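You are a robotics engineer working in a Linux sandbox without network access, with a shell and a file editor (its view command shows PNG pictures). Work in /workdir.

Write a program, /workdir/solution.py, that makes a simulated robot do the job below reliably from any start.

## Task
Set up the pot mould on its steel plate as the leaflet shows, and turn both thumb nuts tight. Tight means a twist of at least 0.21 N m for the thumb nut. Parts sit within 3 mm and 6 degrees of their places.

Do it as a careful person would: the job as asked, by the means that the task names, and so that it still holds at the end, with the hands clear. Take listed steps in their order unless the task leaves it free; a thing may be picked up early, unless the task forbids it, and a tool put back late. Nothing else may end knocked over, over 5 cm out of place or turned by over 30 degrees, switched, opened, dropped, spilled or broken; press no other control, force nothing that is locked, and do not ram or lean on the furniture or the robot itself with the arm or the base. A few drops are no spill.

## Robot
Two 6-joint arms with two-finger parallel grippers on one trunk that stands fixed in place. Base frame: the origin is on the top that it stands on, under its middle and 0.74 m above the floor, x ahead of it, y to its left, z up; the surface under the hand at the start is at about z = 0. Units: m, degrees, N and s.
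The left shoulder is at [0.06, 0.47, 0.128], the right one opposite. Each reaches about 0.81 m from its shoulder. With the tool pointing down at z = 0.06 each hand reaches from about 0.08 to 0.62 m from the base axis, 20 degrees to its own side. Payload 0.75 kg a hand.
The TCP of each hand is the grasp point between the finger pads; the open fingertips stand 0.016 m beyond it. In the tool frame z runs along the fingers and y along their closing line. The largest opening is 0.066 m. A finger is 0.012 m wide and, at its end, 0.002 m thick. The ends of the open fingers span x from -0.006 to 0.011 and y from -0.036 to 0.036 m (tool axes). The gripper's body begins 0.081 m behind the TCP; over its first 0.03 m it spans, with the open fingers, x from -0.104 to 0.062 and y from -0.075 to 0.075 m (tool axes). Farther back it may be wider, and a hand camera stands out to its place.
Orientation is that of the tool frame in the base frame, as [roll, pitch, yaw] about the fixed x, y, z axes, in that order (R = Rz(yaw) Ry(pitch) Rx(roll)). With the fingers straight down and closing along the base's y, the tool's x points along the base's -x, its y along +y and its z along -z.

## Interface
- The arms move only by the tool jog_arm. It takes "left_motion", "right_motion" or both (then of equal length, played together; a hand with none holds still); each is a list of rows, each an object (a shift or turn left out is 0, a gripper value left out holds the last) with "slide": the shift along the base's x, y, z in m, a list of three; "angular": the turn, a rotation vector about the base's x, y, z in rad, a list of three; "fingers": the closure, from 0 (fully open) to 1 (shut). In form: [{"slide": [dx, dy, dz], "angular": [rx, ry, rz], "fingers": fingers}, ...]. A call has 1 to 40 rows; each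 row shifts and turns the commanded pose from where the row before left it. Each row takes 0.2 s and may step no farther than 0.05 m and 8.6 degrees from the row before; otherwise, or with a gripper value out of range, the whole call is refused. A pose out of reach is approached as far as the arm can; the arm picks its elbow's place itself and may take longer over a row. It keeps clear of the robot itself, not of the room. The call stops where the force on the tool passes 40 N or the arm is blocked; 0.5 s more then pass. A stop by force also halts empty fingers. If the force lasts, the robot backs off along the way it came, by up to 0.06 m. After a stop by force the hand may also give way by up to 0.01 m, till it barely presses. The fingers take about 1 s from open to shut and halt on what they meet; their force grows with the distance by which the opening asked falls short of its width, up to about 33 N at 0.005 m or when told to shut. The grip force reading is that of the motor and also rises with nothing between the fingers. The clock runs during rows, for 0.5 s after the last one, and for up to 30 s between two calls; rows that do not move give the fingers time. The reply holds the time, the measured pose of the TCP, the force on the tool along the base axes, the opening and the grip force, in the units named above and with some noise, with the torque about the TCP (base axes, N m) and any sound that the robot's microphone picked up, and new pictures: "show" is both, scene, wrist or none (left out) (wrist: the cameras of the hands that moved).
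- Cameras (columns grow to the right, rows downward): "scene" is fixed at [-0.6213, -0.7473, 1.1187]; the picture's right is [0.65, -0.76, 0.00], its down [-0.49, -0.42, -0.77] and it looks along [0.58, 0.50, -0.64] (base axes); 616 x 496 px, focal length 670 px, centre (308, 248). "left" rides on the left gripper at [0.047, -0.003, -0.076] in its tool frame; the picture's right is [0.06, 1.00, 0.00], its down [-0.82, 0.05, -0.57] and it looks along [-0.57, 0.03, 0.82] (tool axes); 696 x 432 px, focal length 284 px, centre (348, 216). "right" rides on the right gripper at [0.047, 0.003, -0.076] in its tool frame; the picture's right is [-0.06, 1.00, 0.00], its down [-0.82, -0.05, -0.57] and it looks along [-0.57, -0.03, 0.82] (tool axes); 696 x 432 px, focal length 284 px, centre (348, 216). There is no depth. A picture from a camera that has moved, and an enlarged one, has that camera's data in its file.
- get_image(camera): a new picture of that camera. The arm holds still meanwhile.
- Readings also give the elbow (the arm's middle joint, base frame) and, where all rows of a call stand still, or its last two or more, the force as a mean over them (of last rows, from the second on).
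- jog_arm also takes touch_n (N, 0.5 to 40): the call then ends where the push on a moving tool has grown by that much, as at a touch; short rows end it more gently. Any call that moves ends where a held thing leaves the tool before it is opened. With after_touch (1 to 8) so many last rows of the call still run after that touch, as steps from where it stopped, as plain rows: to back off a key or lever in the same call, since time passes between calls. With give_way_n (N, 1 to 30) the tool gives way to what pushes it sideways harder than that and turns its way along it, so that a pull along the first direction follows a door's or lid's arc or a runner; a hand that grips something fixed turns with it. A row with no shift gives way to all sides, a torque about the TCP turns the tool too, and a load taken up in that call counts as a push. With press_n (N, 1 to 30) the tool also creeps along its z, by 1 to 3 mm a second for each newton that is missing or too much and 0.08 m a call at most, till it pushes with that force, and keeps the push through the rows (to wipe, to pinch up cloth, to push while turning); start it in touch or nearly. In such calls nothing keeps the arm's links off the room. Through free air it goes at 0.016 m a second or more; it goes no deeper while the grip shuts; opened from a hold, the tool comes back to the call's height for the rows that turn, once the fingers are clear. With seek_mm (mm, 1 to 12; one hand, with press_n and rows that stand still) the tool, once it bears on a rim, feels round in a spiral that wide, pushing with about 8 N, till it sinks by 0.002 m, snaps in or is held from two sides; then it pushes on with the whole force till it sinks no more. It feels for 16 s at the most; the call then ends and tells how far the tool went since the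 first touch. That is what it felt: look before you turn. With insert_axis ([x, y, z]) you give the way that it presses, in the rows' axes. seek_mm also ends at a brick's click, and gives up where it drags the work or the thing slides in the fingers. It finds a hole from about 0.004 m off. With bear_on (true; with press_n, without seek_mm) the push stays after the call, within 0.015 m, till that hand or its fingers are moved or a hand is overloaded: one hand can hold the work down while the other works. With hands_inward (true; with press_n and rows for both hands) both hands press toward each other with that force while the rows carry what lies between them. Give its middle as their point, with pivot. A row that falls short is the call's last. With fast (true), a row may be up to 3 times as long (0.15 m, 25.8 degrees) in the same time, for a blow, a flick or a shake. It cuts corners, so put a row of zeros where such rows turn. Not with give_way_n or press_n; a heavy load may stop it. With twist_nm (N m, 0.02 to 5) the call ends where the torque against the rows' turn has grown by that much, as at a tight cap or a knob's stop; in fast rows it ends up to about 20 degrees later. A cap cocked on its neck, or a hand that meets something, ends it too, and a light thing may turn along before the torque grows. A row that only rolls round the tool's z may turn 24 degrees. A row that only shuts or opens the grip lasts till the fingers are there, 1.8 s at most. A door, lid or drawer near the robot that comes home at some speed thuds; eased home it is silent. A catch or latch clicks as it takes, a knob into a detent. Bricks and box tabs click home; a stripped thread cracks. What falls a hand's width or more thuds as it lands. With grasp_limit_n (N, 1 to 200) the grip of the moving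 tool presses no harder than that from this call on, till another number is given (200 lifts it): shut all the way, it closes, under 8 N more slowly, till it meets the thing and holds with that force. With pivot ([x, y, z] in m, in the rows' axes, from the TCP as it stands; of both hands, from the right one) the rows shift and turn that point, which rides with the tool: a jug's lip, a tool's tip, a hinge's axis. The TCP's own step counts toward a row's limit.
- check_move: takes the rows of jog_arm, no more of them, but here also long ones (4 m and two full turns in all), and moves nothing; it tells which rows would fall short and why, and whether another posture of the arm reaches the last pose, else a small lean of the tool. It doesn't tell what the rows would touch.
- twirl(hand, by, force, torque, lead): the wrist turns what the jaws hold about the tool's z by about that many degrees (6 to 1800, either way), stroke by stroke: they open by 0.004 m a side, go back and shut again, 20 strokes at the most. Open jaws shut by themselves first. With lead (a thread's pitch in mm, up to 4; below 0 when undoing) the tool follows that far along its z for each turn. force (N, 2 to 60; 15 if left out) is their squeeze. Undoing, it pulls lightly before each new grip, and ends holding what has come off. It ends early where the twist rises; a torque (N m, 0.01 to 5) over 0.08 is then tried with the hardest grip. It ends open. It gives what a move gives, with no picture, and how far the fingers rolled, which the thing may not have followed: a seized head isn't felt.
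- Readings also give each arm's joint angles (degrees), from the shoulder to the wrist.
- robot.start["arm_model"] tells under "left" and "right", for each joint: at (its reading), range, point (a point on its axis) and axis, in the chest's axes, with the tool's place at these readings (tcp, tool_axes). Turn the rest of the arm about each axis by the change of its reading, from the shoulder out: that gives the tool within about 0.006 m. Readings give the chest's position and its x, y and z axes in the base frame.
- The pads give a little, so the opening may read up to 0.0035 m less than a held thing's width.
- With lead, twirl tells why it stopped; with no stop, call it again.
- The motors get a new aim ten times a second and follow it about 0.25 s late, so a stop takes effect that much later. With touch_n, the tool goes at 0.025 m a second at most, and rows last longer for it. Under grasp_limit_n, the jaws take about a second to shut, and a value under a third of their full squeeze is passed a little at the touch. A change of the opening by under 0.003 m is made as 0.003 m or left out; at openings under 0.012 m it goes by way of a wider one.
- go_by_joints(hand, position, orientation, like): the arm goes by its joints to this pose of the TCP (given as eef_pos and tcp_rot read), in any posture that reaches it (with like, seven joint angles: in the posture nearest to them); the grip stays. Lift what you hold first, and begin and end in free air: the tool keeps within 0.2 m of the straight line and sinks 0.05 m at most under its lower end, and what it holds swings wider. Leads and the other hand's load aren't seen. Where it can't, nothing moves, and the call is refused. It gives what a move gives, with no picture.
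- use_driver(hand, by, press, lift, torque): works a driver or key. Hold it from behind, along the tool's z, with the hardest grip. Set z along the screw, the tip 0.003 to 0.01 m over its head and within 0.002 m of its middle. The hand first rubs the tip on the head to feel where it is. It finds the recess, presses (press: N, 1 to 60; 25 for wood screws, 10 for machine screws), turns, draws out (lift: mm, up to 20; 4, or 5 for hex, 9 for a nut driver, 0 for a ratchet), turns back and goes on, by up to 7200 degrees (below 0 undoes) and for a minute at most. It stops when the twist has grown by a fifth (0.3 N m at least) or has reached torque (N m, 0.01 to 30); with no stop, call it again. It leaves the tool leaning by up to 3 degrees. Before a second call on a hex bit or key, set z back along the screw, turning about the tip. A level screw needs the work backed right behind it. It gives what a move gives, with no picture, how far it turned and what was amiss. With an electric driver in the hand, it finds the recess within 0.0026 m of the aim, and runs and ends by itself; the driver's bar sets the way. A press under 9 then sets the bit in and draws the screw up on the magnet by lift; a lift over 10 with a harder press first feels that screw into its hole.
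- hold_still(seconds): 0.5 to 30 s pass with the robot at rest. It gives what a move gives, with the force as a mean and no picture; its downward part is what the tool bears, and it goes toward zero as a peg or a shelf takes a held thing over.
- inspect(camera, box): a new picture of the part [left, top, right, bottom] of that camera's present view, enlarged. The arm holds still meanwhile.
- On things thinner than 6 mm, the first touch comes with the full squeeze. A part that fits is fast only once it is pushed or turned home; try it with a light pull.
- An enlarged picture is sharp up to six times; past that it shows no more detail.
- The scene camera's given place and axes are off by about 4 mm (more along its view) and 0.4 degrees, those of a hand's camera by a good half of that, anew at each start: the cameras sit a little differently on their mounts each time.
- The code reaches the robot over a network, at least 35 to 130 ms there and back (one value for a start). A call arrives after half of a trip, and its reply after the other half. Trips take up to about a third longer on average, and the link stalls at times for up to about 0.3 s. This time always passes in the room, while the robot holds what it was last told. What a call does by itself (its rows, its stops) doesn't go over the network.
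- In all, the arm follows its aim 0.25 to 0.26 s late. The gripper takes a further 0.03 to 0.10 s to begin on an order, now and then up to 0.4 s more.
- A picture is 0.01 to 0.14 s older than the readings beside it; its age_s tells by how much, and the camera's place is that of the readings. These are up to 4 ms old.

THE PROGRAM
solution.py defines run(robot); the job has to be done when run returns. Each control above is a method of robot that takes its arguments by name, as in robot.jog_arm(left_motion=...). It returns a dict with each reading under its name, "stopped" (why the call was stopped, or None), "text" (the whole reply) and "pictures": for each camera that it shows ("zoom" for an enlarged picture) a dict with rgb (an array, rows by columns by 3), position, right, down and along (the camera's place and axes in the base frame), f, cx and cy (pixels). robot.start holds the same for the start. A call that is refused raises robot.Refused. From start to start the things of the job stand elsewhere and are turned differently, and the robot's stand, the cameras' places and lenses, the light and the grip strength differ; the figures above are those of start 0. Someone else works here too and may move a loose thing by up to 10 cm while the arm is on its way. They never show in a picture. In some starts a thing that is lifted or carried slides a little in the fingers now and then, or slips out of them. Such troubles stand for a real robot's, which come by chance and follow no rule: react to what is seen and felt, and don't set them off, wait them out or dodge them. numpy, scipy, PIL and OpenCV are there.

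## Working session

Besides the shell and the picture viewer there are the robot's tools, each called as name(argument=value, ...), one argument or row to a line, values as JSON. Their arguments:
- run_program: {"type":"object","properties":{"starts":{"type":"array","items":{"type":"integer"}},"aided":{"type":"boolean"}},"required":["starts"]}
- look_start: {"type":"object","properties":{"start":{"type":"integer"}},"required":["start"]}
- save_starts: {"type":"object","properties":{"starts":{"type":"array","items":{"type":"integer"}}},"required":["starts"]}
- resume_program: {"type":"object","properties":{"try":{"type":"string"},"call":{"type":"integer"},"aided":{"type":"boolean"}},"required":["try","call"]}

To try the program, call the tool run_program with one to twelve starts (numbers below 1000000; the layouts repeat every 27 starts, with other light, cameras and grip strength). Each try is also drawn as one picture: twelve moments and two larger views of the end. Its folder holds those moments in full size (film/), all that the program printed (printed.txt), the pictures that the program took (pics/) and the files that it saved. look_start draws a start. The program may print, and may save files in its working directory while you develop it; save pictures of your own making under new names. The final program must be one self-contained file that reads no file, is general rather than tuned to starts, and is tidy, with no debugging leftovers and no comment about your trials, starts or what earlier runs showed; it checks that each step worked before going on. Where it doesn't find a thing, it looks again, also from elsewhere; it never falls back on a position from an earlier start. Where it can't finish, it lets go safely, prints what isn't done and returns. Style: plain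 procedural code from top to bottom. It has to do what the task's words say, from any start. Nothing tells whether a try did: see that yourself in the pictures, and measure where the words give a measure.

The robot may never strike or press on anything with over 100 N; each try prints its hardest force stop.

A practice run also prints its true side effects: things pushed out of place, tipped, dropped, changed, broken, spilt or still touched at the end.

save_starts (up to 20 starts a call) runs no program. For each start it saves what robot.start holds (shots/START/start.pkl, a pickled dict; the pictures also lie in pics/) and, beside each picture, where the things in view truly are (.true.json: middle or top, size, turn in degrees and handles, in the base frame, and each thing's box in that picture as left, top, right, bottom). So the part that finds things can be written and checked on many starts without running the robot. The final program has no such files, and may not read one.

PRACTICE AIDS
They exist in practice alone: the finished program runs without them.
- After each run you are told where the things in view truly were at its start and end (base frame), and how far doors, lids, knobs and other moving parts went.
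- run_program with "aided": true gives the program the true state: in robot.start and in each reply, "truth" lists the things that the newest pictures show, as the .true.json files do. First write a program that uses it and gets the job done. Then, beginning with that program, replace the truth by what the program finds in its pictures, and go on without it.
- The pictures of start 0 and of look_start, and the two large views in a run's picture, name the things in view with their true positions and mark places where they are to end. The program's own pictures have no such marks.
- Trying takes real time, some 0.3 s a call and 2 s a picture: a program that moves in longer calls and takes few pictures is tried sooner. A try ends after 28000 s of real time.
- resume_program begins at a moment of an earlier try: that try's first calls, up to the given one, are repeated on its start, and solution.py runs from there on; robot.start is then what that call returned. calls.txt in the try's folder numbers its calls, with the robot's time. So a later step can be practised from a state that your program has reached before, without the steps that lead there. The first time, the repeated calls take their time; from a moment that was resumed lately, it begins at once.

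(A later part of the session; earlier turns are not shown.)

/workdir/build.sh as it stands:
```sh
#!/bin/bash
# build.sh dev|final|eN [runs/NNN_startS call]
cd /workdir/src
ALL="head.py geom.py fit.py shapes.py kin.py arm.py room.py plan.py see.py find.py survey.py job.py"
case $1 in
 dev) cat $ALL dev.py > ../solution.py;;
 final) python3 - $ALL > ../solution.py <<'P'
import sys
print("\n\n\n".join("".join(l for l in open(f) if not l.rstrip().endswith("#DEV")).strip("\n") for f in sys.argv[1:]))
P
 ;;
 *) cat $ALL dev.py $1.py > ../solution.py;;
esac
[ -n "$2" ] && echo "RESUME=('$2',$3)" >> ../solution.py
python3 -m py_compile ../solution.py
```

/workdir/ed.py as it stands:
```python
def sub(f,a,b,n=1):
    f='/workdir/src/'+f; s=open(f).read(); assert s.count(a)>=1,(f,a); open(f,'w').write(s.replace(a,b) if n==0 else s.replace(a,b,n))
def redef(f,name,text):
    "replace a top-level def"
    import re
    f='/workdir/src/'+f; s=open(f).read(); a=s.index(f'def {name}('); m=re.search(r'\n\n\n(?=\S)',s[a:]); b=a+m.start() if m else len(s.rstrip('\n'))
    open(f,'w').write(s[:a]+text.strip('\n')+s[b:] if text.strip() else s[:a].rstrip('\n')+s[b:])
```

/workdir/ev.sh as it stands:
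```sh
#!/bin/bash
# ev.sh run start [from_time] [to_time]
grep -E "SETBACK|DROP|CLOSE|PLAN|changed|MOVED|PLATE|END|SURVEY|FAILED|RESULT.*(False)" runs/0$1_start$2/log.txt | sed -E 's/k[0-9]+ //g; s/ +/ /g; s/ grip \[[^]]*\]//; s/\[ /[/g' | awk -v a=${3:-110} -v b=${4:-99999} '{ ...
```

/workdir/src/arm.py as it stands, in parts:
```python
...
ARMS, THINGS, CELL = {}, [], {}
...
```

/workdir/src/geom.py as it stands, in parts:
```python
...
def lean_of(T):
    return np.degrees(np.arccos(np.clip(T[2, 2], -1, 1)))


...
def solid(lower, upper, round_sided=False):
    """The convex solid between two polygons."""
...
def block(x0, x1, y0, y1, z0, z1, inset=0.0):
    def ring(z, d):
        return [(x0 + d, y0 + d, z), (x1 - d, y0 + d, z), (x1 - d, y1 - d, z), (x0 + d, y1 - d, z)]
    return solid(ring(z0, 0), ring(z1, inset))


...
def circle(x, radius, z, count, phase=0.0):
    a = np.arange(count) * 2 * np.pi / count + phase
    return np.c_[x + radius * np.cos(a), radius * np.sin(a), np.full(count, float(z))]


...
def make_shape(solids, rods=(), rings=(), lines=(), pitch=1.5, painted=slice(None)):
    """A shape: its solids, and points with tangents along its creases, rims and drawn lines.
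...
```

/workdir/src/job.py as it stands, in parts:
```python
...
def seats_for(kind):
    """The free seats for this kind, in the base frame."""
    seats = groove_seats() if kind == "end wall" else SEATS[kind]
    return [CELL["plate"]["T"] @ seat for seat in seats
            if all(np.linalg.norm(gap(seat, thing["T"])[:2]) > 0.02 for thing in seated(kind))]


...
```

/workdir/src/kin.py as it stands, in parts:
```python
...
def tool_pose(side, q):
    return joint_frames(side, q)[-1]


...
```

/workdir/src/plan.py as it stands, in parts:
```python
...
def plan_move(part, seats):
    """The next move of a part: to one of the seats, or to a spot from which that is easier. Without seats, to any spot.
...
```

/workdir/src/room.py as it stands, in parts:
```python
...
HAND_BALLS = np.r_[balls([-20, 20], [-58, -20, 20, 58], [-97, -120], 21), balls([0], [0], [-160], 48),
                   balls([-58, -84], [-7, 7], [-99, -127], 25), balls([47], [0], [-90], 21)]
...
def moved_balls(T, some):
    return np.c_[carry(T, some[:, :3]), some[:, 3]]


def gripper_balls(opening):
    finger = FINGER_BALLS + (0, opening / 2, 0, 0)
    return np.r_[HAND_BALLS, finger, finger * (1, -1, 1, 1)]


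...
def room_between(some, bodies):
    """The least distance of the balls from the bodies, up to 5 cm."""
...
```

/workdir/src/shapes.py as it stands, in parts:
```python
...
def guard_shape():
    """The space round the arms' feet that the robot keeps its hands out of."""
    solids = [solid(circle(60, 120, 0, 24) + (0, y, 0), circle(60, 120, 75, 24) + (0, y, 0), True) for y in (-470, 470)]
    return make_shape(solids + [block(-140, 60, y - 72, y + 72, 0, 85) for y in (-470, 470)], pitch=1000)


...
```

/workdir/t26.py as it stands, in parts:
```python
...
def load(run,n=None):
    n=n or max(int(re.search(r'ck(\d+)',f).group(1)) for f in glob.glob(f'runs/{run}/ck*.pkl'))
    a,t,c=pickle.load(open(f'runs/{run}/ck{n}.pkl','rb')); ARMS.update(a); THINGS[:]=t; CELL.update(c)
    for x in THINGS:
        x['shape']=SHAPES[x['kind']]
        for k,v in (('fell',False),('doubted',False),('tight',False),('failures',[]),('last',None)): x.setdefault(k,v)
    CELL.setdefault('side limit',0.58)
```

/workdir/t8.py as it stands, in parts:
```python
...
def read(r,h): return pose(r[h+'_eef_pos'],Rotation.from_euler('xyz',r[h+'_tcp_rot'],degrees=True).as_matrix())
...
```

```bash
cd /workdir && sed -n 28,54p src/shapes.py; grep -h "out of reach" runs/*/log.txt | grep -o "the arm would[^;]*" | sort | uniq -c; grep -l "robot's body" runs/*/log.txt; grep -h "robot's body" runs/03[5-9]*/log.txt | sed -E 's/ \["(left|right) hand.*short by/ /' | cut -c1-150 | head -30
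```

```text
    """A point of the leaflet's leaning face."""
    return x, -96.5 + up * np.sin(np.radians(28)), 3 + up * np.cos(np.radians(28))


def leaflet_shape():
    solids = [solid([on_board(-210, 0), on_board(210, 0), (210, 96.5, 3), (-210, 96.5, 3)],
                    [on_board(-210, 297), on_board(210, 297), (210, 48, 265), (-210, 48, 265)], True)]
    lines = [(on_board(-210, up), on_board(210, up)) for up in (0, 96, 182, 268, 297)]
    lines += [(on_board(x, 0), on_board(x, 297)) for x in (-210, 210)]
    lines += [(on_board(x, up), on_board(x, 268)) for x, up in ((-100, 96), (0, 10), (100, 96))]
    return make_shape(solids, lines=lines, pitch=4)


def fixture_shape():
    """The camera mast and the arms' feet."""
    solids = [solid(circle(0, 55, 0, 10), circle(0, 55, 85, 10), True),
              solid(circle(0, 30, 85, 8), circle(-170, 30, 550, 8), True), block(-210, -40, -60, 60, 550, 740)]
    for y in (-470, 470):
        solids += [solid(circle(60, radius, 0, 8) + (0, y, 0), circle(60, radius, top, 8) + (0, y, 0), True)
                   for radius, top in ((108, 22), (75, 165))] + [block(-140, 0, y - 60, y + 60, 0, 50)]
    return make_shape(solids, pitch=1000)


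def guard_shape():
    """The space round the arms' feet that the robot keeps its hands out of."""
    solids = [solid(circle(60, 120, 0, 24) + (0, y, 0), circle(60, 120, 75, 24) + (0, y, 0), True) for y in (-470, 470)]
    return make_shape(solids + [block(-140, 60, y - 72, y + 72, 0, 85) for y in (-470, 470)], pitch=1000)
    413 the arm would meet the robot's body
runs/017_start12/log.txt
runs/031_start33/log.txt
runs/033_start33/log.txt
runs/035_start67/log.txt
runs/039_start73/log.txt
runs/039_start75/log.txt
runs/039_start76/log.txt
[434]   !! right 6  0.005 m and 0.0 degrees)"]
[454]   !! right 6  0.004 m and 0.0 degrees)"]
[471]   !! right 6  0.005 m and 0.0 degrees)"]
[426]   !! left 2  0.004 m and 0.0 degrees)"] [87.5, 27.3, 0.0, 84.0, -0.6, 65.1, -2.8]
[428]   !! left 2  0.007 m and 1.0 degrees)"] [87.5, 27.2, 0.0, 84.0, -0.6, 65.0, -2.8]
[2752]   !! right 28  0.024 m and 5.0 degrees)", 'stopped in row 4 (right hand): the force on the tool passed its limit at 45 N (the readings are from
[2758]   !! right 30  0.008 m and 2.0 degrees)"] [98.0, -13.1, 0.0, 157.9, 21.5, 0.0, -174.7]
[2759]   !! right 29  0.019 m and 3.0 degrees)"] [97.8, -13.1, 0.0, 157.9, 21.4, 0.0, -174.8]
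[2760]   !! right 38  0.012 m and 6.0 degrees)", 'stopped in row 2 (right hand): the force on the tool passed its limit at 54 N (the readings are from
[2807]   !! right 43  0.008 m and 2.0 degrees)", 'stopped in row 4 (right hand): the force on the tool passed its limit at 51 N (the readings are from
[2819]   !! right 38  0.009 m and 3.0 degrees)"] [104.3, -11.2, 0.0, 155.2, -11.9, 1.7, -146.3]
[2820]   !! right 35  0.019 m and 3.0 degrees)"] [104.3, -11.2, 0.0, 155.2, -12.2, 1.8, -147.2]
[2821]   !! right 36  0.017 m and 2.0 degrees)"] [104.1, -11.2, 0.0, 155.2, -13.0, 1.8, -146.5]
[2821]   !! right 36  0.018 m and 2.0 degrees)"] [104.0, -11.2, 0.0, 155.2, -12.2, 1.8, -146.2]
[2822]   !! right 36  0.017 m and 2.0 degrees)"] [104.0, -11.2, 0.0, 155.2, -12.2, 1.8, -146.4]
[2823]   !! right 35  0.021 m and 3.0 degrees)"] [104.0, -11.2, 0.0, 155.2, -12.2, 1.8, -146.5]
[2824]   !! right 35  0.022 m and 3.0 degrees)"] [104.0, -11.2, 0.0, 155.2, -12.2, 1.8, -146.6]
[2825]   !! right 35  0.022 m and 3.0 degrees)"] [104.0, -11.2, 0.0, 155.2, -12.2, 1.8, -146.6]
[2826]   !! right 34  0.019 m and 3.0 degrees)"] [104.0, -11.2, 0.0, 155.2, -12.2, 1.8, -146.7]
[2827]   !! right 34  0.018 m and 3.0 degrees)"] [104.0, -11.2, 0.0, 155.2, -12.2, 1.8, -146.7]
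[2828]   !! right 35  0.018 m and 3.0 degrees)"] [104.0, -11.2, 0.0, 155.2, -12.2, 1.8, -146.7]
[2829]   !! right 34  0.018 m and 3.0 degrees)"] [104.0, -11.2, 0.0, 155.3, -12.2, 1.8, -146.7]
[2830]   !! right 34  0.017 m and 3.0 degrees)"] [104.1, -11.3, 0.0, 155.2, -14.1, 1.9, -144.9]
[2831]   !! right 34  0.01 m and 2.0 degrees)", 'stopped in row 2 (right hand): the force on the tool passed its limit at 74 N (the readings are from 
[2843]   !! right 27  0.005 m and 2.0 degrees)", 'stopped in row 4 (right hand): the force on the tool passed its limit at 59 N (the readings are from
[632]   !! right 5  0.004 m and 0.0 degrees)"] [85.2, 31.6, 0.0, 84.2, -3.9, 63.1, -25.1]
```

```bash
cd /workdir && ./ev.sh 39 73 400 700 | head -20; ./ev.sh 39 76 380 700 | head; ./ev.sh 35 67 380 700 | head -20; cat src/kin.py
```

```text
[436] PLAN end wall right seated tilt 10 cost 0.3 [0.09 0. 0. ] [0.38 -0.078 0.01 ] [-0. -0. 1.]
[493] PLAN collar right seated tilt 0 cost 0.8 [0.432 -0.364 0. ] [0.388 -0.013 0.039] [0. -0. 1.]
[561] PLAN bar right seated tilt 10 cost 0.7 [0.245 0.004 0. ] [0.388 -0.013 0.072] [0. -0. 1.]
[631] PLAN pin left seated tilt 20 cost 0.7 [0.376 0.337 -0. ] [0.392 0.013 0.044] [-0. 0. 1.]
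[417] PLAN end wall left seated tilt 0 cost 0.2 [0.239 0.3 0. ] [0.273 0.049 0.01 ] [0. 0. 1.]
[494] PLAN end wall right seated tilt 36 cost 2.9 [0.196 0.189 0. ] [0.279 -0.083 0.01 ] [-0. -0. 1.]
[562] PLAN collar right seated tilt 0 cost 0.5 [0.401 -0.273 -0. ] [0.275 -0.017 0.039] [-0. 0. 1.]
[612] PLAN bar right seated tilt 0 cost 0.0 [0.114 0.002 -0. ] [0.275 -0.017 0.072] [0. -0. 1.]
[636] PLAN bar right seated tilt 10 cost 0.3 [0.113 0.003 0. ] [0.275 -0.017 0.072] [0. -0. 1.]
[698] PLAN pin left seated tilt 0 cost 0.0 [0.411 0.34 -0. ] [0.274 0.009 0.043] [0. 0. 1.]
[413] PLAN end wall right seated tilt 10 cost 0.3 [0.09 -0.002 0. ] [0.322 -0.118 0.01 ] [0. 0. 1.]
[437] PLAN end wall right seated tilt 0 cost 0.7 [0.089 -0.003 0. ] [0.322 -0.118 0.01 ] [0. 0. 1.]
[457] PLAN end wall right seated tilt 10 cost 0.8 [0.089 -0.003 0. ] [0.322 -0.118 0.01 ] [0. 0. 1.]
[474] PLAN end wall right seated tilt 20 cost 0.9 [0.089 -0.003 0. ] [0.322 -0.118 0.01 ] [0. 0. 1.]
[523] PLAN collar right seated tilt 0 cost 0.6 [0.313 -0.33 0. ] [0.324 -0.053 0.04 ] [0. -0. 1.]
[571] PLAN bar right seated tilt 0 cost 0.1 [0.169 -0.051 -0. ] [0.324 -0.053 0.072] [-0. 0. 1.]
[596] PLATE -0.8 0.8 0.0 / 0.0 -0.0 0.0 0.61 0.6
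[602] PLATE -0.5 1.1 0.0 / -0.0 -0.0 0.2 0.57 0.57
[608] PLATE -0.4 0.7 0.0 / 0.0 -0.0 0.2 0.54 0.54
[611] PLATE -0.5 0.6 0.0 / 0.0 -0.0 0.2 0.57 0.55
[629] PLAN pin left seated tilt 10 cost 0.6 [0.414 0.176 -0. ] [0.326 -0.027 0.044] [-0. -0. 1.]
[682] PLATE 0.8 -0.3 -0.0 / 0.0 0.0 0.1 0.61 0.61
[691] PLAN pin left seated tilt 28 cost 1.6 [0.277 0.391 -0. ] [0.323 -0.079 0.044] [-0. 0. 1.]
# ---------------------------------------------------------------- the arms' geometry
# Joints, the same for both arms (rad): waist, shoulder, elbow, forearm roll, wrist bend, tool roll.

SHOULDER = {"left": np.array([0.06, 0.47, 0.128]), "right": np.array([0.06, -0.47, 0.128])}
UPPER_ARM, ELBOW_OFFSET, FOREARM, WRIST_TO_TCP = 0.3, 0.06, 0.3, 0.1998


def joint_frames(side, q):
    """The frames after each joint, and last that of the tool."""
    links = [(SHOULDER[side], 2), ((0, 0, 0), 1), ((ELBOW_OFFSET, 0, UPPER_ARM), 1), ((0, 0, FOREARM), 2),
             ((0, 0, 0), 1), ((0, 0, 0), 2)]
    T, frames = np.eye(4), []
    for (shift, axis), angle in zip(links, q):
        c, s = np.cos(angle), np.sin(angle)
        T = T @ pose(shift, [[c, -s, 0], [s, c, 0], [0, 0, 1]] if axis == 2 else [[c, 0, s], [0, 1, 0], [-s, 0, c]])
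        frames.append(T)
    return frames + [T @ pose((0, 0, WRIST_TO_TCP))]


def tool_pose(side, q):
    return joint_frames(side, q)[-1]


def joints_for(side, T):
    """The joints that give this tool pose, elbow up and wrist bent down, or None out of reach."""
    x, y, z = T[:3, 3] - WRIST_TO_TCP * T[:3, 2] - SHOULDER[side]
    upper, crook = np.hypot(UPPER_ARM, ELBOW_OFFSET), np.arctan2(ELBOW_OFFSET, UPPER_ARM)
    cosine = (x * x + y * y + z * z - upper ** 2 - FOREARM ** 2) / (2 * upper * FOREARM)
    if abs(cosine) > 1:
        return None
    bend = np.arccos(cosine)
    rise = np.arctan2(np.hypot(x, y), z) - np.arctan2(FOREARM * np.sin(bend), upper + FOREARM * cosine)
    q = np.array([np.arctan2(y, x), rise - crook, bend + crook, 0, 0, 0])
    M = joint_frames(side, q[:3])[2][:3, :3].T @ T[:3, :3]
    q[3:] = np.arctan2(M[1, 2], M[0, 2]), np.arccos(np.clip(M[2, 2], -1, 1)), np.arctan2(M[2, 1], -M[2, 0])
    return q
```

```bash
cd /workdir && cat t26.py; grep -n "CK" runs/039_start76/log.txt | sed -n 1,14p | tr '\n' ' '; echo; grep -n "CK" runs/035_start67/log.txt | sed -n 1,14p | tr '\n' ' '; echo;  grep -n "CK" runs/039_start73/log.txt | sed -n 1,14p | tr '\n' ' '; cat t10.py
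```

```text
import pickle,sys,glob,re
exec(open('solution.py').read().replace("LOG=open('log.txt','w')","LOG=sys.stdout"))
def load(run,n=None):
    n=n or max(int(re.search(r'ck(\d+)',f).group(1)) for f in glob.glob(f'runs/{run}/ck*.pkl'))
    a,t,c=pickle.load(open(f'runs/{run}/ck{n}.pkl','rb')); ARMS.update(a); THINGS[:]=t; CELL.update(c)
    for x in THINGS:
        x['shape']=SHAPES[x['kind']]
        for k,v in (('fell',False),('doubted',False),('tight',False),('failures',[]),('last',None)): x.setdefault(k,v)
    CELL.setdefault('side limit',0.58)
24:[65] CK 29 88:[98] CK 43 120:[172] CK 81 121:[172] CK 81 162:[250] CK 128 163:[250] CK 128 193:[312] CK 159 250:[417] CK 232 251:[417] CK 232 285:[494] CK 271 286:[494] CK 271 316:[562] CK 306 317:[562] CK 306 340:[612] CK 334 
23:[62] CK 29 87:[94] CK 43 114:[155] CK 77 115:[155] CK 77 157:[233] CK 126 158:[233] CK 126 194:[296] CK 166 195:[296] CK 166 235:[366] CK 213 236:[366] CK 213 259:[413] CK 242 272:[437] CK 253 285:[457] CK 264 297:[474] CK 274 
24:[66] CK 29 95:[99] CK 43 127:[176] CK 81 128:[176] CK 81 169:[243] CK 130 170:[243] CK 130 206:[316] CK 167 207:[316] CK 167 234:[375] CK 200 235:[375] CK 200 264:[436] CK 234 290:[493] CK 264 291:[493] CK 264 319:[561] CK 297 exec(open('t26.py').read())
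import json,time
KIND={'mould plate':'plate','mould core':'core','clamp bar':'bar','drain pin':'pin','thumb nut':'nut','pin holder':'holder'}
class Rb: pass
def setup(s):
    r=Rb(); r.start=pickle.load(open(f'shots/{s}/start.pkl','rb')); begin(r); CELL['floor']=0
    for t in json.load(open(f'shots/{s}/pics/000_scene.true.json'))['things']:
        k=KIND.get(t['name'],t['name']); T=flat(*t['centre'][:2],t['yaw'])
        if k=='long wall': T=T@pose((0,.002,0))
        [x for x in THINGS if x['kind']==k and x['T'] is None][0]['T']=T
        if k=='leaflet': CELL['back limit']=t['centre'][0]+.0965
def brief(t,p):
    g=carry(p['T'],PAD)*1e3
    return f"{t['kind'][:3]}{'' if p['seated'] else '~'}:{p['side'][0]}{180-lean_of(p['T']):.0f}/{p['cost']:.1f}"+(f"@{abs(g[0]):.0f}" if abs(g[0])>20 else '')+(f"z{g[2]:.0f}w{p['width']*1e3:.0f}" if t['kind']=='collar' else '')
def simulate(upto=None):
    out=[]
    for k in ORDER:
        if k==upto: break
        while (todo:=[t for t in THINGS if t['kind']==k and t['parent'] is None and t['T'] is not None]):
            P=[(plan_move(t,seats_for(k)),i) for i,t in enumerate(todo)]; P=[p for p in P if p[0]]
            if not P or len(out)>22: return out+[k+':NONE']
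            p,i=min(P,key=lambda x:x[0]['cost']); t=todo[i]; out.append(brief(t,p)); t['T']=p['end']
            if p['seated']:
                assert take_seat(t)
                if k=='nut': out.append('T%s%d:%d'%((lambda a:(a[0][0],a[1],a[3]-a[2]))(plan_strokes(t))))
    return out
if __name__=='__main__' and len(sys.argv)>1:
  for s in map(int,sys.argv[1:]):
    setup(s); t0=time.time(); out=simulate()
    print(s,f'{time.time()-t0:.0f}s',' '.join(out),flush=True)
```

```bash
cd /workdir && cat > t41.py <<'E'
exec(open('t26.py').read())
for run,n,kind in (('039_start76',334,'bar'),('039_start76',345,'bar'),('035_start67',242,'end wall'),('035_start67',253,'end wall'),('035_start67',264,'end wall'),('035_start67',274,'end wall'),('039_start73',200,'end wall'),('039_start73',234,'end wall')):
    load(run,n); CELL['floor']=0
    part=min([t for t in THINGS if t['kind']==kind and t['parent'] is None],key=lambda t:np.linalg.norm(t['T'][:2,3]))
    p=plan_move(part,seats_for(kind))
    if not p: print(run,n,None); continue
    for q,op in ((p['up'][0],p['opening']),)+(() if p['seated'] else ((p['down'][0],p['free']),)):
        b=moved_balls(tool_pose(p['side'],q),gripper_balls(op)); nb=len(HAND_BALLS)
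        print(run,n,p['side'],round(180-lean_of(p['T'])),p['seated'],tool_pose(p['side'],q)[:3,3].round(3),np.degrees(q).round(),'hand',round(room_between(b[:nb],[CELL['fixtures']])*1e3,1),'fingers',round(room_between(b[nb:],[CELL['fixtures']])*1e3,1))
E
python3 t41.py
```

```text
039_start76 334 right 0 True [0.113 0.004 0.019] [ 84.  32.  85.   0.  64. -25.] hand 9.3 fingers 6.9
039_start76 345 right 10 True [0.113 0.003 0.02 ] [ 82.  26.  94.   6.  51. -30.] hand 8.7 fingers 7.1
035_start67 242 right 10 True [ 0.09  -0.001  0.06 ] [86. 21. 94.  1. 55. -4.] hand 5.2 fingers 6.1
035_start67 253 right 0 True [0.089 0.011 0.06 ] [87. 29. 80. -0. 71. -3.] hand 6.0 fingers 5.7
035_start67 264 right 10 True [ 0.089 -0.012  0.06 ] [87. 32. 77. -1. 82. -3.] hand 8.7 fingers 5.4
035_start67 274 right 20 True [ 0.089 -0.003  0.061] [ 86.  16. 104.   2.  40.  -6.] hand 9.5 fingers 5.5
039_start73 200 left 0 False [0.412 0.272 0.06 ] [-29.  16. 102.   0.  62.  59.] hand 50.0 fingers 50.0
039_start73 200 left 0 False [ 0.09  -0.002  0.06 ] [-86.  28.  83.   0.  69.   4.] hand 10.3 fingers 8.6
039_start73 234 right 10 True [0.09  0.001 0.06 ] [86. 22. 94.  1. 55. -4.] hand 5.8 fingers 5.4
```

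```bash
cd /workdir && cp -r src src_bak7 && python3 - <<'E'
from ed import *
redef('shapes.py','fixture_shape','''def mast_solids(spare):
    return [solid(circle(0, 55 + spare, 0, 10), circle(0, 55 + spare, 85 + spare, 10), True),
            solid(circle(0, 30 + spare, 85, 8), circle(-170, 30 + spare, 550, 8), True)]


def fixture_shape():
    """The camera mast and the arms' feet."""
    solids = mast_solids(0) + [block(-210, -40, -60, 60, 550, 740)]
    for y in (-470, 470):
        solids += [solid(circle(60, radius, 0, 8) + (0, y, 0), circle(60, radius, top, 8) + (0, y, 0), True)
                   for radius, top in ((108, 22), (75, 165))] + [block(-140, 0, y - 60, y + 60, 0, 50)]
    return make_shape(solids, pitch=1000)
''')
redef('shapes.py','guard_shape','''def guard_shape():
    """The space round the mast and the arms' feet that the robot keeps its hands out of."""
    solids = [solid(circle(60, 120, 0, 24) + (0, y, 0), circle(60, 120, 75, 24) + (0, y, 0), True) for y in (-470, 470)]
    return make_shape(solids + [block(-140, 60, y - 72, y + 72, 0, 85) for y in (-470, 470)] + mast_solids(8), pitch=1000)
''')
E
./build.sh dev && (python3 t10.py $(seq 0 13) > /tmp/a.txt & python3 t10.py $(seq 14 26) > /tmp/b.txt; wait; cat /tmp/a.txt /tmp/b.txt | cut -c1-260)
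```

```text
0 4s cor:r0/0.1 lon:l10/0.4 lon:l28/1.9 end:l0/0.4 end~:l0/2.9 end:r0/0.1 col:r0/0.1@83z12w8 bar:l20/1.2 pin:r10/0.2 pin:l28/1.6 nut:l0/0.0 Tl0:330 nut:r20/1.0 Tr0:325
1 5s cor:r0/0.1 lon:r0/0.1 lon~:l0/3.2 lon:r10/0.6 end:l20/0.9 end~:l0/2.8 end:r0/0.1 col:r0/0.3@83z13w8 bar:r10/0.3 pin:l20/0.9 pin:l36/2.5 nut:r0/0.0 Tr0:325 nut:l10/0.2 Tl0:325
2 9s cor:r0/0.1 lon:l10/0.4 lon:r36/4.6@30 end:l10/0.2 end:l28/1.9 col:r0/0.1@83z12w8 bar:l10/3.6@70 pin:l10/0.4 pin:l20/1.1 nut:l10/0.2 Tr0:325 nut:r10/0.3 Tr0:330
3 6s cor:r0/0.2 lon:l0/0.0 lon:l0/0.2 end:l0/0.2 end:l36/2.7 col:r0/0.2@83z12w8 bar:r10/0.3 pin:l0/0.0 pin:l10/0.2 nut:l0/0.0 Tl0:330 nut:r10/0.5 Tr0:325
4 7s cor:r0/0.1 lon:l0/0.2 lon:l10/0.3 end:l0/0.2 end:l36/2.6 col:r0/0.2@83z13w8 bar:l10/0.3 pin:l0/0.0 pin:l45/3.9 nut:l0/0.0 Tl0:325 nut:r28/1.4 Tr0:325
5 6s cor:r0/0.1 lon:r28/2.0 lon:l36/2.5 end:l28/2.4 end~:l10/3.5 end:r10/0.7 col:r0/0.1@83z12w8 bar:r0/0.1 pin:l28/1.3 pin:l36/2.9 nut:l10/0.2 Tl0:325 nut:r28/1.3 Tr0:330
6 6s cor~:l45/7.7@38 cor:r0/0.0 lon:l10/0.3 lon:l20/1.0 end:l0/0.2 end~:l0/2.8 end:r0/0.1 col:r0/0.2@83z12w8 bar:r0/0.1 pin:l10/0.2 pin:l20/0.8 nut:l0/0.0 Tl0:330 nut:l36/3.2 Tr0:325
7 5s cor:r10/0.3 lon:l20/1.1 lon:l20/1.6 end:l0/0.4 end~:l10/3.5 end:r10/0.7 col:r0/0.0@83z12w8 bar:r0/0.1 pin:l20/0.7 pin:l28/1.5 nut:l0/0.0 Tl0:330 nut:r10/0.4 Tr0:325
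8 5s cor:r0/0.1 lon:l20/1.3 lon:l28/2.0 end:l20/1.0 end~:l0/3.4 end:r10/0.8 col:r0/0.3@83z13w8 bar:r0/0.1 pin:l20/0.9 pin:l36/2.3 nut:l10/0.2 Tl0:330 nut:r10/0.2 Tr0:330
9 6s cor:r0/0.2 lon:l0/0.0 lon:l10/0.4 end:l0/0.2 end:l36/2.9 col:r0/0.2@83z12w8 bar:l0/0.3 pin:l0/0.0 pin:l10/0.6 nut:l0/0.0 Tl0:325 nut:r0/0.0 Tr0:325
10 6s cor:r0/0.2 lon:l10/0.9 lon:l20/1.4 end:l0/0.2 end~:l0/2.9 end:r0/0.1 col:r0/0.1@83z12w8 bar:r0/0.1 pin:l20/0.7 pin:l28/1.7 nut:l0/0.0 Tl0:325 nut:r28/2.0 Tr0:325
11 8s cor:r0/0.0 lon:l10/0.2 lon~:l20/3.5 lon:l10/0.2 end:l0/0.2 end:l28/1.9 col:r0/0.2@83z12w8 bar:r10/0.3 pin:l0/0.0 pin:r10/0.5 nut:l0/0.0 Tl0:325 nut:r20/0.7 Tr0:330
12 12s cor:r0/0.2 lon~:l0/2.6 lon:r0/0.1 lon:l36/5.6@68 end:r20/0.8 end~:l10/3.2 end:r10/0.5 col:r0/0.1@83z12w8 bar:r10/2.5@45 pin:r10/0.2 pin:l36/2.9 nut:r0/0.0 Tr0:330 nut:r28/1.3 Tr20:90
13 7s cor:r0/0.1 lon:l28/1.6 lon:l10/0.4 end:l0/0.3 end~:l0/2.6 end:r0/0.1 col:r0/0.1@83z12w8 bar:r0/0.1 pin:l10/0.7 pin:l28/1.3 nut:l0/0.1 Tl0:325 nut:r10/0.5 Tr0:330
14 4s cor:r10/0.2 lon:l20/1.3 lon:l36/2.7 end:l20/1.0 end~:l0/2.8 end:r0/0.1 col:r0/0.1@83z12w8 bar:r10/0.5 pin:l20/1.3 pin:l36/2.6 nut:l10/0.2 Tl0:330 nut~:l10/2.9 nut:r10/0.2 Tr0:325
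15 5s cor:r0/0.1 lon:l20/1.7 lon:l28/1.9 end:l10/0.5 end~:l0/2.8 end:r0/0.1 col:r0/0.2@83z12w8 bar:r0/0.1 pin:l20/0.7 pin:l28/2.1 nut:l0/0.0 Tl0:325 nut~:l0/2.7 nut:r10/0.2 Tr0:325
16 13s cor:r0/0.0 lon:l10/0.4 lon:l20/3.0 end:l0/0.2 end~:l20/3.7 end:r10/0.3 col:r0/0.1@83z13w8 bar:r0/0.1 pin~:l28/3.9 pin:l10/0.2 pin:l28/1.6 nut:r0/0.0 Tr0:325 nut:l20/0.8 Tl0:325
17 7s cor:r0/0.0 lon:l0/0.0 lon:l36/5.0@50 end:l0/0.2 end:l28/1.7 col:r0/0.1@83z12w8 bar:r0/0.1 pin:l0/0.0 pin:l10/0.2 nut:r28/1.3 Tr0:325 nut:l20/1.7 Tl0:325
18 5s cor:r0/0.2 lon:r0/0.2 lon:l10/0.8 end:l0/0.3 end~:l0/2.7 end:r0/0.1 col:r0/0.2@83z12w8 bar:r0/0.1 pin:l20/0.6 pin:l28/1.4 nut:l0/0.0 Tl0:330 nut:r20/0.7 Tr0:325
19 4s cor:r10/0.3 lon:l10/0.5 lon:l28/2.6 end:l10/0.3 end~:l0/2.8 end:r0/0.1 col:r0/0.1@83z12w8 bar:r10/0.7 pin:l20/0.7 pin:l28/1.7 nut:l10/0.2 Tl0:325 nut:r28/1.4 Tr0:325
20 8s cor:r10/0.3 lon:r20/1.3 lon~:l0/3.0 lon:r0/0.5 end:r28/2.0 end~:l0/5.8 end:r36/3.2 col:r0/0.0@83z12w8 bar:r10/0.8 pin~:l0/2.9 pin:r10/0.3 pin~:l10/3.4 pin:r20/0.7 nut:r10/0.2 Tr0:330 nut:r36/2.4 Tr36:70
21 5s cor:r0/0.1 lon:l10/0.6 lon:l28/1.7 end:l0/0.4 end~:l0/2.7 end:r0/0.1 col:r0/0.2@83z13w8 bar:r0/0.1 pin:l20/0.6 pin:l28/1.4 nut:r0/0.0 Tr0:325 nut:l0/0.0 Tl0:330
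22 9s cor:r0/0.1 lon:l10/0.3 lon~:l28/5.2@30 lon:l0/0.0 end:l0/0.2 end:r36/2.8 col:r0/0.1@83z12w8 bar:r20/1.0 pin:l0/0.1 pin:l10/0.9 nut:l0/0.0 Tl0:330 nut:r10/0.2 Tr0:325
23 6s cor:r10/0.2 lon:l0/0.3 lon:l36/2.8 end:l0/0.2 end:l20/1.1 col:r0/0.1@83z12w8 bar:r10/0.3 pin:l10/0.2 pin:l20/1.0 nut:l0/0.0 Tl0:325 nut:l28/1.6 Tr0:330
24 7s cor:r10/0.3 lon:l10/0.5 lon:l36/4.9@50 end:l10/0.4 end~:l0/2.8 end:r0/0.1 col:r0/0.0@83z12w8 bar:r10/0.5 pin:l20/0.7 pin:l28/1.3 nut:l0/0.1 Tl0:330 nut:r20/0.8 Tr0:330
25 6s cor:r0/0.1 lon:l10/0.2 lon:l10/0.6 end:l0/0.2 end:l36/3.1 col:r0/0.1@83z12w8 bar:l0/0.2 pin:l0/0.0 pin:l10/0.5 nut:l0/0.0 Tl0:325 nut:l28/1.5 Tr0:325
26 5s cor:r0/0.1 lon:l10/0.5 lon:r28/2.2 end:l0/0.3 end~:l0/2.8 end:r0/0.1 col:r0/0.1@83z12w8 bar:r0/0.1 pin:r20/0.8 pin:l28/1.7 nut:l0/0.0 Tl0:325 nut:r28/2.0 Tr0:330
```

run_program(
  starts=[83,87,88,89,95,97,101,102],
)

```text
start 83: the program ran to its end; ended at 2099 s after 905 calls; force stops 0; side effects: none; picture: runs/043_start83/film.png
truly, at the start (base frame, m): mould plate middle [0.301, -0.048, 0.051], turned -12.0 degrees; mould core middle [0.016, -0.145, 0.023], turned -101.0 degrees; long wall middle [0.128, 0.236, 0.031], turned -86.0 degrees; end wall middle [0.25, 0.327, 0.031], turned -113.0 degrees; long wall middle [0.188, 0.285, 0.031], turned -94.0 degrees; end wall middle [0.307, 0.17, 0.031], turned -65.0 degrees; collar middle [0.342, -0.278, 0.006], turned 0.0 degrees; clamp bar middle [0.094, 0.001, 0.007], turned -91.0 degrees; drain pin middle [0.282, 0.449, 0.03], turned 83.0 degrees; drain pin middle [0.076, 0.258, 0.03], turned -101.0 degrees; thumb nut middle [0.152, 0.103, 0.009], turned -162.0 degrees; thumb nut middle [-0.048, 0.211, 0.009], turned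 172.0 degrees; leaflet middle [0.467, 0.372, 0.133], turned -94.0 degrees; pin holder middle [0.318, 0.355, 0.011], turned -90.0 degrees
truly, at the end (base frame, m): mould plate middle [0.301, -0.049, 0.051], turned -12.0 degrees; mould core middle [0.3, -0.049, 0.033], turned 168.0 degrees; long wall middle [0.31, -0.002, 0.041], turned 168.0 degrees; end wall middle [0.365, -0.062, 0.041], turned -102.0 degrees; long wall middle [0.29, -0.096, 0.041], turned -12.0 degrees; end wall middle [0.236, -0.035, 0.041], turned -102.0 degrees; collar middle [0.3, -0.049, 0.046], turned -12.0 degrees; clamp bar middle [0.301, -0.05, 0.079], turned -12.0 degrees; drain pin middle [0.275, -0.044, 0.074], turned 9.0 degrees; drain pin middle [0.326, -0.055, 0.074], turned 46.0 degrees; thumb nut middle [0.195, -0.026, 0.095], turned -170.0 degrees; thumb nut middle [-0.047, 0.215, 0.009], turned 171.0 degrees; leaflet middle [0.467, 0.372, 0.133], turned -94.0 degrees; pin holder middle [0.318, 0.355, 0.011], turned -90.0 degrees
Stopped: the right arm finds no clear way
The right arm stays where it is: the right arm finds no clear way
Not done: seat the nut, tighten the nut

start 87: the program ran to its end; ended at 1836 s after 880 calls; force stops 0; side effects: none; picture: runs/043_start87/film.png
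truly, at the start (base frame, m): mould plate middle [0.327, -0.029, 0.051], turned -92.0 degrees; mould core middle [0.522, -0.107, 0.023], turned 130.0 degrees; long wall middle [0.129, 0.272, 0.031], turned -6.0 degrees; end wall middle [0.318, 0.278, 0.031], turned -81.0 degrees; long wall middle [0.143, 0.158, 0.031], turned -125.0 degrees; end wall middle [0.311, 0.165, 0.031], turned -97.0 degrees; collar middle [0.41, -0.305, 0.006], turned 133.0 degrees; clamp bar middle [0.201, -0.061, 0.007], turned -95.0 degrees; drain pin middle [0.417, 0.206, 0.03], turned 148.0 degrees; drain pin middle [0.353, 0.171, 0.03], turned 81.0 degrees; thumb nut middle [0.265, 0.386, 0.009], turned 5.0 degrees; thumb nut middle [0.419, 0.154, 0.009], turned 64.0 degrees; pin holder middle [0.418, 0.305, 0.011], turned -90.0 degrees; leaflet middle [0.591, 0.244, 0.133], turned -91.0 degrees
truly, at the end (base frame, m): mould plate middle [0.327, -0.029, 0.051], turned -92.0 degrees; mould core middle [0.327, -0.028, 0.033], turned 88.0 degrees; long wall middle [0.375, -0.03, 0.041], turned 88.0 degrees; end wall middle [0.329, 0.037, 0.041], turned -2.0 degrees; long wall middle [0.279, -0.026, 0.041], turned -92.0 degrees; end wall middle [0.324, -0.094, 0.041], turned 178.0 degrees; collar middle [0.327, -0.029, 0.046], turned 88.0 degrees; clamp bar middle [0.327, -0.028, 0.079], turned -92.0 degrees; drain pin middle [0.328, -0.002, 0.074], turned 131.0 degrees; drain pin middle [0.326, -0.054, 0.074], turned 47.0 degrees; thumb nut middle [0.323, -0.136, 0.095], turned -157.0 degrees; thumb nut middle [0.331, 0.079, 0.095], turned 22.0 degrees; pin holder middle [0.418, 0.305, 0.011], turned -90.0 degrees; leaflet middle [0.591, 0.244, 0.133], turned -91.0 degrees
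The mould is set up and both nuts are tight.

start 88: the program ran to its end; ended at 2005 s after 905 calls; force stops 0; side effects: none; picture: runs/043_start88/film.png
truly, at the start (base frame, m): mould plate middle [0.326, -0.064, 0.051], turned -83.0 degrees; mould core middle [0.21, -0.37, 0.023], turned 111.0 degrees; long wall middle [0.133, 0.242, 0.031], turned -76.0 degrees; end wall middle [0.324, 0.332, 0.031], turned -92.0 degrees; long wall middle [0.269, 0.238, 0.031], turned 73.0 degrees; end wall middle [0.337, 0.195, 0.031], turned -79.0 degrees; collar middle [0.48, -0.358, 0.006], turned -121.0 degrees; clamp bar middle [0.151, -0.1, 0.007], turned 86.0 degrees; drain pin middle [0.364, 0.395, 0.03], turned 125.0 degrees; drain pin middle [0.396, 0.124, 0.03], turned -21.0 degrees; thumb nut middle [0.466, -0.052, 0.009], turned 98.0 degrees; thumb nut middle [0.262, 0.124, 0.009], turned -79.0 degrees; pin holder middle [0.418, 0.305, 0.011], turned -90.0 degrees; leaflet middle [0.597, 0.236, 0.133], turned -90.0 degrees
truly, at the end (base frame, m): mould plate middle [0.326, -0.064, 0.051], turned -84.0 degrees; mould core middle [0.326, -0.064, 0.033], turned 97.0 degrees; long wall middle [0.374, -0.059, 0.041], turned 97.0 degrees; end wall middle [0.319, 0.001, 0.041], turned -174.0 degrees; long wall middle [0.279, -0.069, 0.041], turned -84.0 degrees; end wall middle [0.334, -0.129, 0.041], turned -174.0 degrees; collar middle [0.326, -0.064, 0.046], turned -83.0 degrees; clamp bar middle [0.326, -0.063, 0.079], turned 96.0 degrees; drain pin middle [0.323, -0.038, 0.074], turned 64.0 degrees; drain pin middle [0.329, -0.089, 0.074], turned -20.0 degrees; thumb nut middle [0.338, -0.171, 0.095], turned 73.0 degrees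; thumb nut middle [0.314, 0.043, 0.095], turned -103.0 degrees; pin holder middle [0.418, 0.305, 0.011], turned -90.0 degrees; leaflet middle [0.597, 0.236, 0.133], turned -90.0 degrees
The mould is set up and both nuts are tight.

start 89: the program ran to its end; ended at 1647 s after 828 calls; force stops 0; side effects: none; picture: runs/043_start89/film.png
truly, at the start (base frame, m): mould plate middle [0.331, -0.088, 0.051], turned -83.0 degrees; mould core middle [0.154, -0.255, 0.023], turned -47.0 degrees; long wall middle [0.149, 0.228, 0.031], turned 53.0 degrees; end wall middle [0.367, 0.167, 0.031], turned -73.0 degrees; long wall middle [0.269, 0.226, 0.031], turned 84.0 degrees; end wall middle [0.325, 0.131, 0.031], turned -90.0 degrees; collar middle [0.419, -0.357, 0.006], turned -3.0 degrees; clamp bar middle [0.146, -0.02, 0.007], turned -101.0 degrees; drain pin middle [0.357, 0.413, 0.03], turned -37.0 degrees; drain pin middle [0.467, 0.174, 0.03], turned 168.0 degrees; thumb nut middle [0.43, 0.113, 0.009], turned 158.0 degrees; thumb nut middle [0.491, -0.114, 0.009], turned 98.0 degrees; pin holder middle [0.418, 0.305, 0.011], turned -90.0 degrees; leaflet middle [0.594, 0.25, 0.133], turned -90.0 degrees
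truly, at the end (base frame, m): mould plate middle [0.331, -0.088, 0.051], turned -83.0 degrees; mould core middle [0.331, -0.088, 0.033], turned -84.0 degrees; long wall middle [0.283, -0.093, 0.041], turned -83.0 degrees; end wall middle [0.323, -0.022, 0.041], turned -174.0 degrees; long wall middle [0.379, -0.082, 0.041], turned 97.0 degrees; end wall middle [0.338, -0.154, 0.041], turned -174.0 degrees; collar middle [0.331, -0.088, 0.046], turned 97.0 degrees; clamp bar middle [0.332, -0.088, 0.079], turned -83.0 degrees; drain pin middle [0.335, -0.114, 0.074], turned -107.0 degrees; drain pin middle [0.329, -0.063, 0.074], turned 148.0 degrees; thumb nut middle [0.318, 0.019, 0.095], turned 108.0 degrees; thumb nut middle [0.344, -0.195, 0.095], turned 77.0 degrees; pin holder middle [0.418, 0.305, 0.011], turned -90.0 degrees; leaflet middle [0.594, 0.25, 0.133], turned -90.0 degrees
The mould is set up and both nuts are tight.

start 95: the program ran to its end; ended at 2133 s after 999 calls; force stops 0; side effects: none; picture: runs/043_start95/film.png
truly, at the start (base frame, m): mould plate middle [0.411, -0.045, 0.051], turned -85.0 degrees; mould core middle [0.14, -0.093, 0.023], turned 131.0 degrees; long wall middle [0.084, 0.102, 0.031], turned 12.0 degrees; end wall middle [0.324, 0.241, 0.031], turned -124.0 degrees; long wall middle [0.229, 0.325, 0.031], turned -4.0 degrees; end wall middle [0.398, 0.162, 0.031], turned -124.0 degrees; collar middle [0.582, -0.301, 0.006], turned 98.0 degrees; clamp bar middle [0.283, -0.003, 0.007], turned -87.0 degrees; drain pin middle [0.127, 0.242, 0.03], turned 48.0 degrees; drain pin middle [0.228, 0.379, 0.03], turned -178.0 degrees; thumb nut middle [0.21, 0.43, 0.009], turned -130.0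 degrees; thumb nut middle [0.404, 0.385, 0.009], turned 77.0 degrees; pin holder middle [0.468, 0.355, 0.011], turned -90.0 degrees; leaflet middle [0.64, 0.336, 0.133], turned -91.0 degrees
truly, at the end (base frame, m): mould plate middle [0.411, -0.045, 0.051], turned -85.0 degrees; mould core middle [0.411, -0.045, 0.033], turned 95.0 degrees; long wall middle [0.363, -0.049, 0.041], turned -85.0 degrees; end wall middle [0.417, -0.111, 0.041], turned -175.0 degrees; long wall middle [0.459, -0.041, 0.041], turned 95.0 degrees; end wall middle [0.405, 0.021, 0.041], turned -175.0 degrees; collar middle [0.411, -0.045, 0.046], turned 95.0 degrees; clamp bar middle [0.41, -0.045, 0.079], turned -85.0 degrees; drain pin middle [0.413, -0.072, 0.074], turned -66.0 degrees; drain pin middle [0.409, -0.02, 0.074], turned -156.0 degrees; thumb nut middle [0.42, -0.153, 0.095], turned 117.0 degrees; thumb nut middle [0.401, 0.062, 0.095], turned 28.0 degrees; pin holder middle [0.468, 0.355, 0.011], turned -90.0 degrees; leaflet middle [0.64, 0.336, 0.133], turned -91.0 degrees
The mould is set up and both nuts are tight.

start 97: the program ran to its end; ended at 1957 s after 980 calls; force stops 0; side effects: none; picture: runs/043_start97/film.png
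truly, at the start (base frame, m): mould plate middle [0.182, -0.065, 0.051], turned -93.0 degrees; mould core middle [0.046, -0.282, 0.023], turned -90.0 degrees; long wall middle [-0.107, 0.24, 0.031], turned 110.0 degrees; end wall middle [0.084, 0.262, 0.031], turned -87.0 degrees; long wall middle [0.048, 0.192, 0.031], turned 94.0 degrees; end wall middle [0.229, 0.147, 0.031], turned -92.0 degrees; collar middle [0.296, -0.339, 0.006], turned 48.0 degrees; clamp bar middle [-0.128, -0.27, 0.007], turned 113.0 degrees; drain pin middle [0.002, 0.309, 0.03], turned 101.0 degrees; drain pin middle [0.168, 0.353, 0.03], turned 135.0 degrees; thumb nut middle [0.317, 0.051, 0.009], turned 136.0 degrees; thumb nut middle [0.325, -0.054, 0.009], turned 51.0 degrees; leaflet middle [0.365, 0.309, 0.133], turned -94.0 degrees; pin holder middle [0.218, 0.305, 0.011], turned -90.0 degrees
truly, at the end (base frame, m): mould plate middle [0.182, -0.065, 0.051], turned -93.0 degrees; mould core middle [0.182, -0.065, 0.033], turned -93.0 degrees; long wall middle [0.229, -0.068, 0.041], turned 87.0 degrees; end wall middle [0.178, -0.132, 0.041], turned -3.0 degrees; long wall middle [0.134, -0.063, 0.041], turned -93.0 degrees; end wall middle [0.185, 0.001, 0.041], turned -3.0 degrees; collar middle [0.181, -0.066, 0.046], turned 87.0 degrees; clamp bar middle [0.182, -0.065, 0.079], turned 87.0 degrees; drain pin middle [0.184, -0.04, 0.074], turned 130.0 degrees; drain pin middle [0.181, -0.091, 0.074], turned -156.0 degrees; thumb nut middle [0.188, 0.043, 0.095], turned 109.0 degrees; thumb nut middle [0.175, -0.173, 0.095], turned -22.0 degrees; leaflet middle [0.365, 0.309, 0.133], turned -94.0 degrees; pin holder middle [0.218, 0.305, 0.011], turned -90.0 degrees
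The mould is set up and both nuts are tight.

start 101: the program ran to its end; ended at 2781 s after 1475 calls; force stops 0; side effects: none; picture: runs/043_start101/film.png
truly, at the start (base frame, m): mould plate middle [0.478, -0.096, 0.051], turned 3.0 degrees; mould core middle [0.094, -0.182, 0.023], turned 87.0 degrees; long wall middle [0.216, 0.22, 0.031], turned -90.0 degrees; end wall middle [0.366, 0.214, 0.031], turned -92.0 degrees; long wall middle [0.121, 0.136, 0.031], turned -78.0 degrees; end wall middle [0.416, 0.072, 0.031], turned -122.0 degrees; collar middle [0.384, -0.371, 0.006], turned -34.0 degrees; clamp bar middle [0.212, 0.004, 0.007], turned -85.0 degrees; drain pin middle [0.416, 0.21, 0.03], turned 137.0 degrees; drain pin middle [0.219, 0.346, 0.03], turned -147.0 degrees; thumb nut middle [0.309, 0.031, 0.009], turned -113.0 degrees; thumb nut middle [0.295, 0.159, 0.009], turned 8.0 degrees; pin holder middle [0.418, 0.305, 0.011], turned -90.0 degrees; leaflet middle [0.595, 0.25, 0.133], turned -92.0 degrees
truly, at the end (base frame, m): mould plate middle [0.479, -0.095, 0.051], turned 3.0 degrees; mould core middle [0.479, -0.095, 0.033], turned 3.0 degrees; long wall middle [0.482, -0.143, 0.041], turned 3.0 degrees; end wall middle [0.545, -0.092, 0.041], turned -87.0 degrees; long wall middle [0.476, -0.047, 0.041], turned -177.0 degrees; end wall middle [0.413, -0.098, 0.041], turned -87.0 degrees; collar middle [0.478, -0.095, 0.046], turned 3.0 degrees; clamp bar middle [0.48, -0.095, 0.079], turned -176.0 degrees; drain pin middle [0.454, -0.096, 0.074], turned 31.0 degrees; drain pin middle [0.505, -0.093, 0.074], turned 88.0 degrees; thumb nut middle [0.371, -0.102, 0.095], turned -152.0 degrees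; thumb nut middle [0.587, -0.089, 0.095], turned -73.0 degrees; pin holder middle [0.418, 0.305, 0.011], turned -90.0 degrees; leaflet middle [0.595, 0.25, 0.133], turned -92.0 degrees
The mould is set up and both nuts are tight.

start 102: the program ran to its end; ended at 1965 s after 929 calls; force stops 0; side effects: none; picture: runs/043_start102/film.png
truly, at the start (base frame, m): mould plate middle [0.338, -0.05, 0.051], turned -90.0 degrees; mould core middle [0.172, -0.207, 0.023], turned 125.0 degrees; long wall middle [0.175, 0.266, 0.031], turned -18.0 degrees; end wall middle [0.285, 0.287, 0.031], turned -87.0 degrees; long wall middle [0.352, 0.439, 0.031], turned -101.0 degrees; end wall middle [0.321, 0.155, 0.031], turned -97.0 degrees; collar middle [0.482, -0.336, 0.006], turned 8.0 degrees; clamp bar middle [0.17, 0.019, 0.007], turned -82.0 degrees; drain pin middle [0.262, 0.154, 0.03], turned -72.0 degrees; drain pin middle [0.406, 0.132, 0.03], turned 134.0 degrees; thumb nut middle [0.454, 0.2, 0.009], turned 93.0 degrees; thumb nut middle [0.465, -0.156, 0.009], turned -64.0 degrees; pin holder middle [0.418, 0.305, 0.011], turned -90.0 degrees; leaflet middle [0.602, 0.242, 0.133], turned -90.0 degrees
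truly, at the end (base frame, m): mould plate middle [0.338, -0.05, 0.051], turned -90.0 degrees; mould core middle [0.339, -0.05, 0.033], turned 90.0 degrees; long wall middle [0.386, -0.05, 0.041], turned 90.0 degrees; end wall middle [0.338, 0.016, 0.041], turned -180.0 degrees; long wall middle [0.29, -0.05, 0.041], turned -90.0 degrees; end wall middle [0.338, -0.116, 0.041], turned 180.0 degrees; collar middle [0.338, -0.05, 0.046], turned 90.0 degrees; clamp bar middle [0.338, -0.049, 0.079], turned -90.0 degrees; drain pin middle [0.338, -0.076, 0.074], turned -103.0 degrees; drain pin middle [0.338, -0.024, 0.074], turned 121.0 degrees; thumb nut middle [0.338, 0.058, 0.095], turned 28.0 degrees; thumb nut middle [0.338, -0.158, 0.095], turned -65.0 degrees; pin holder middle [0.418, 0.305, 0.011], turned -90.0 degrees; leaflet middle [0.602, 0.242, 0.133], turned -90.0 degrees
The mould is set up and both nuts are tight.
```

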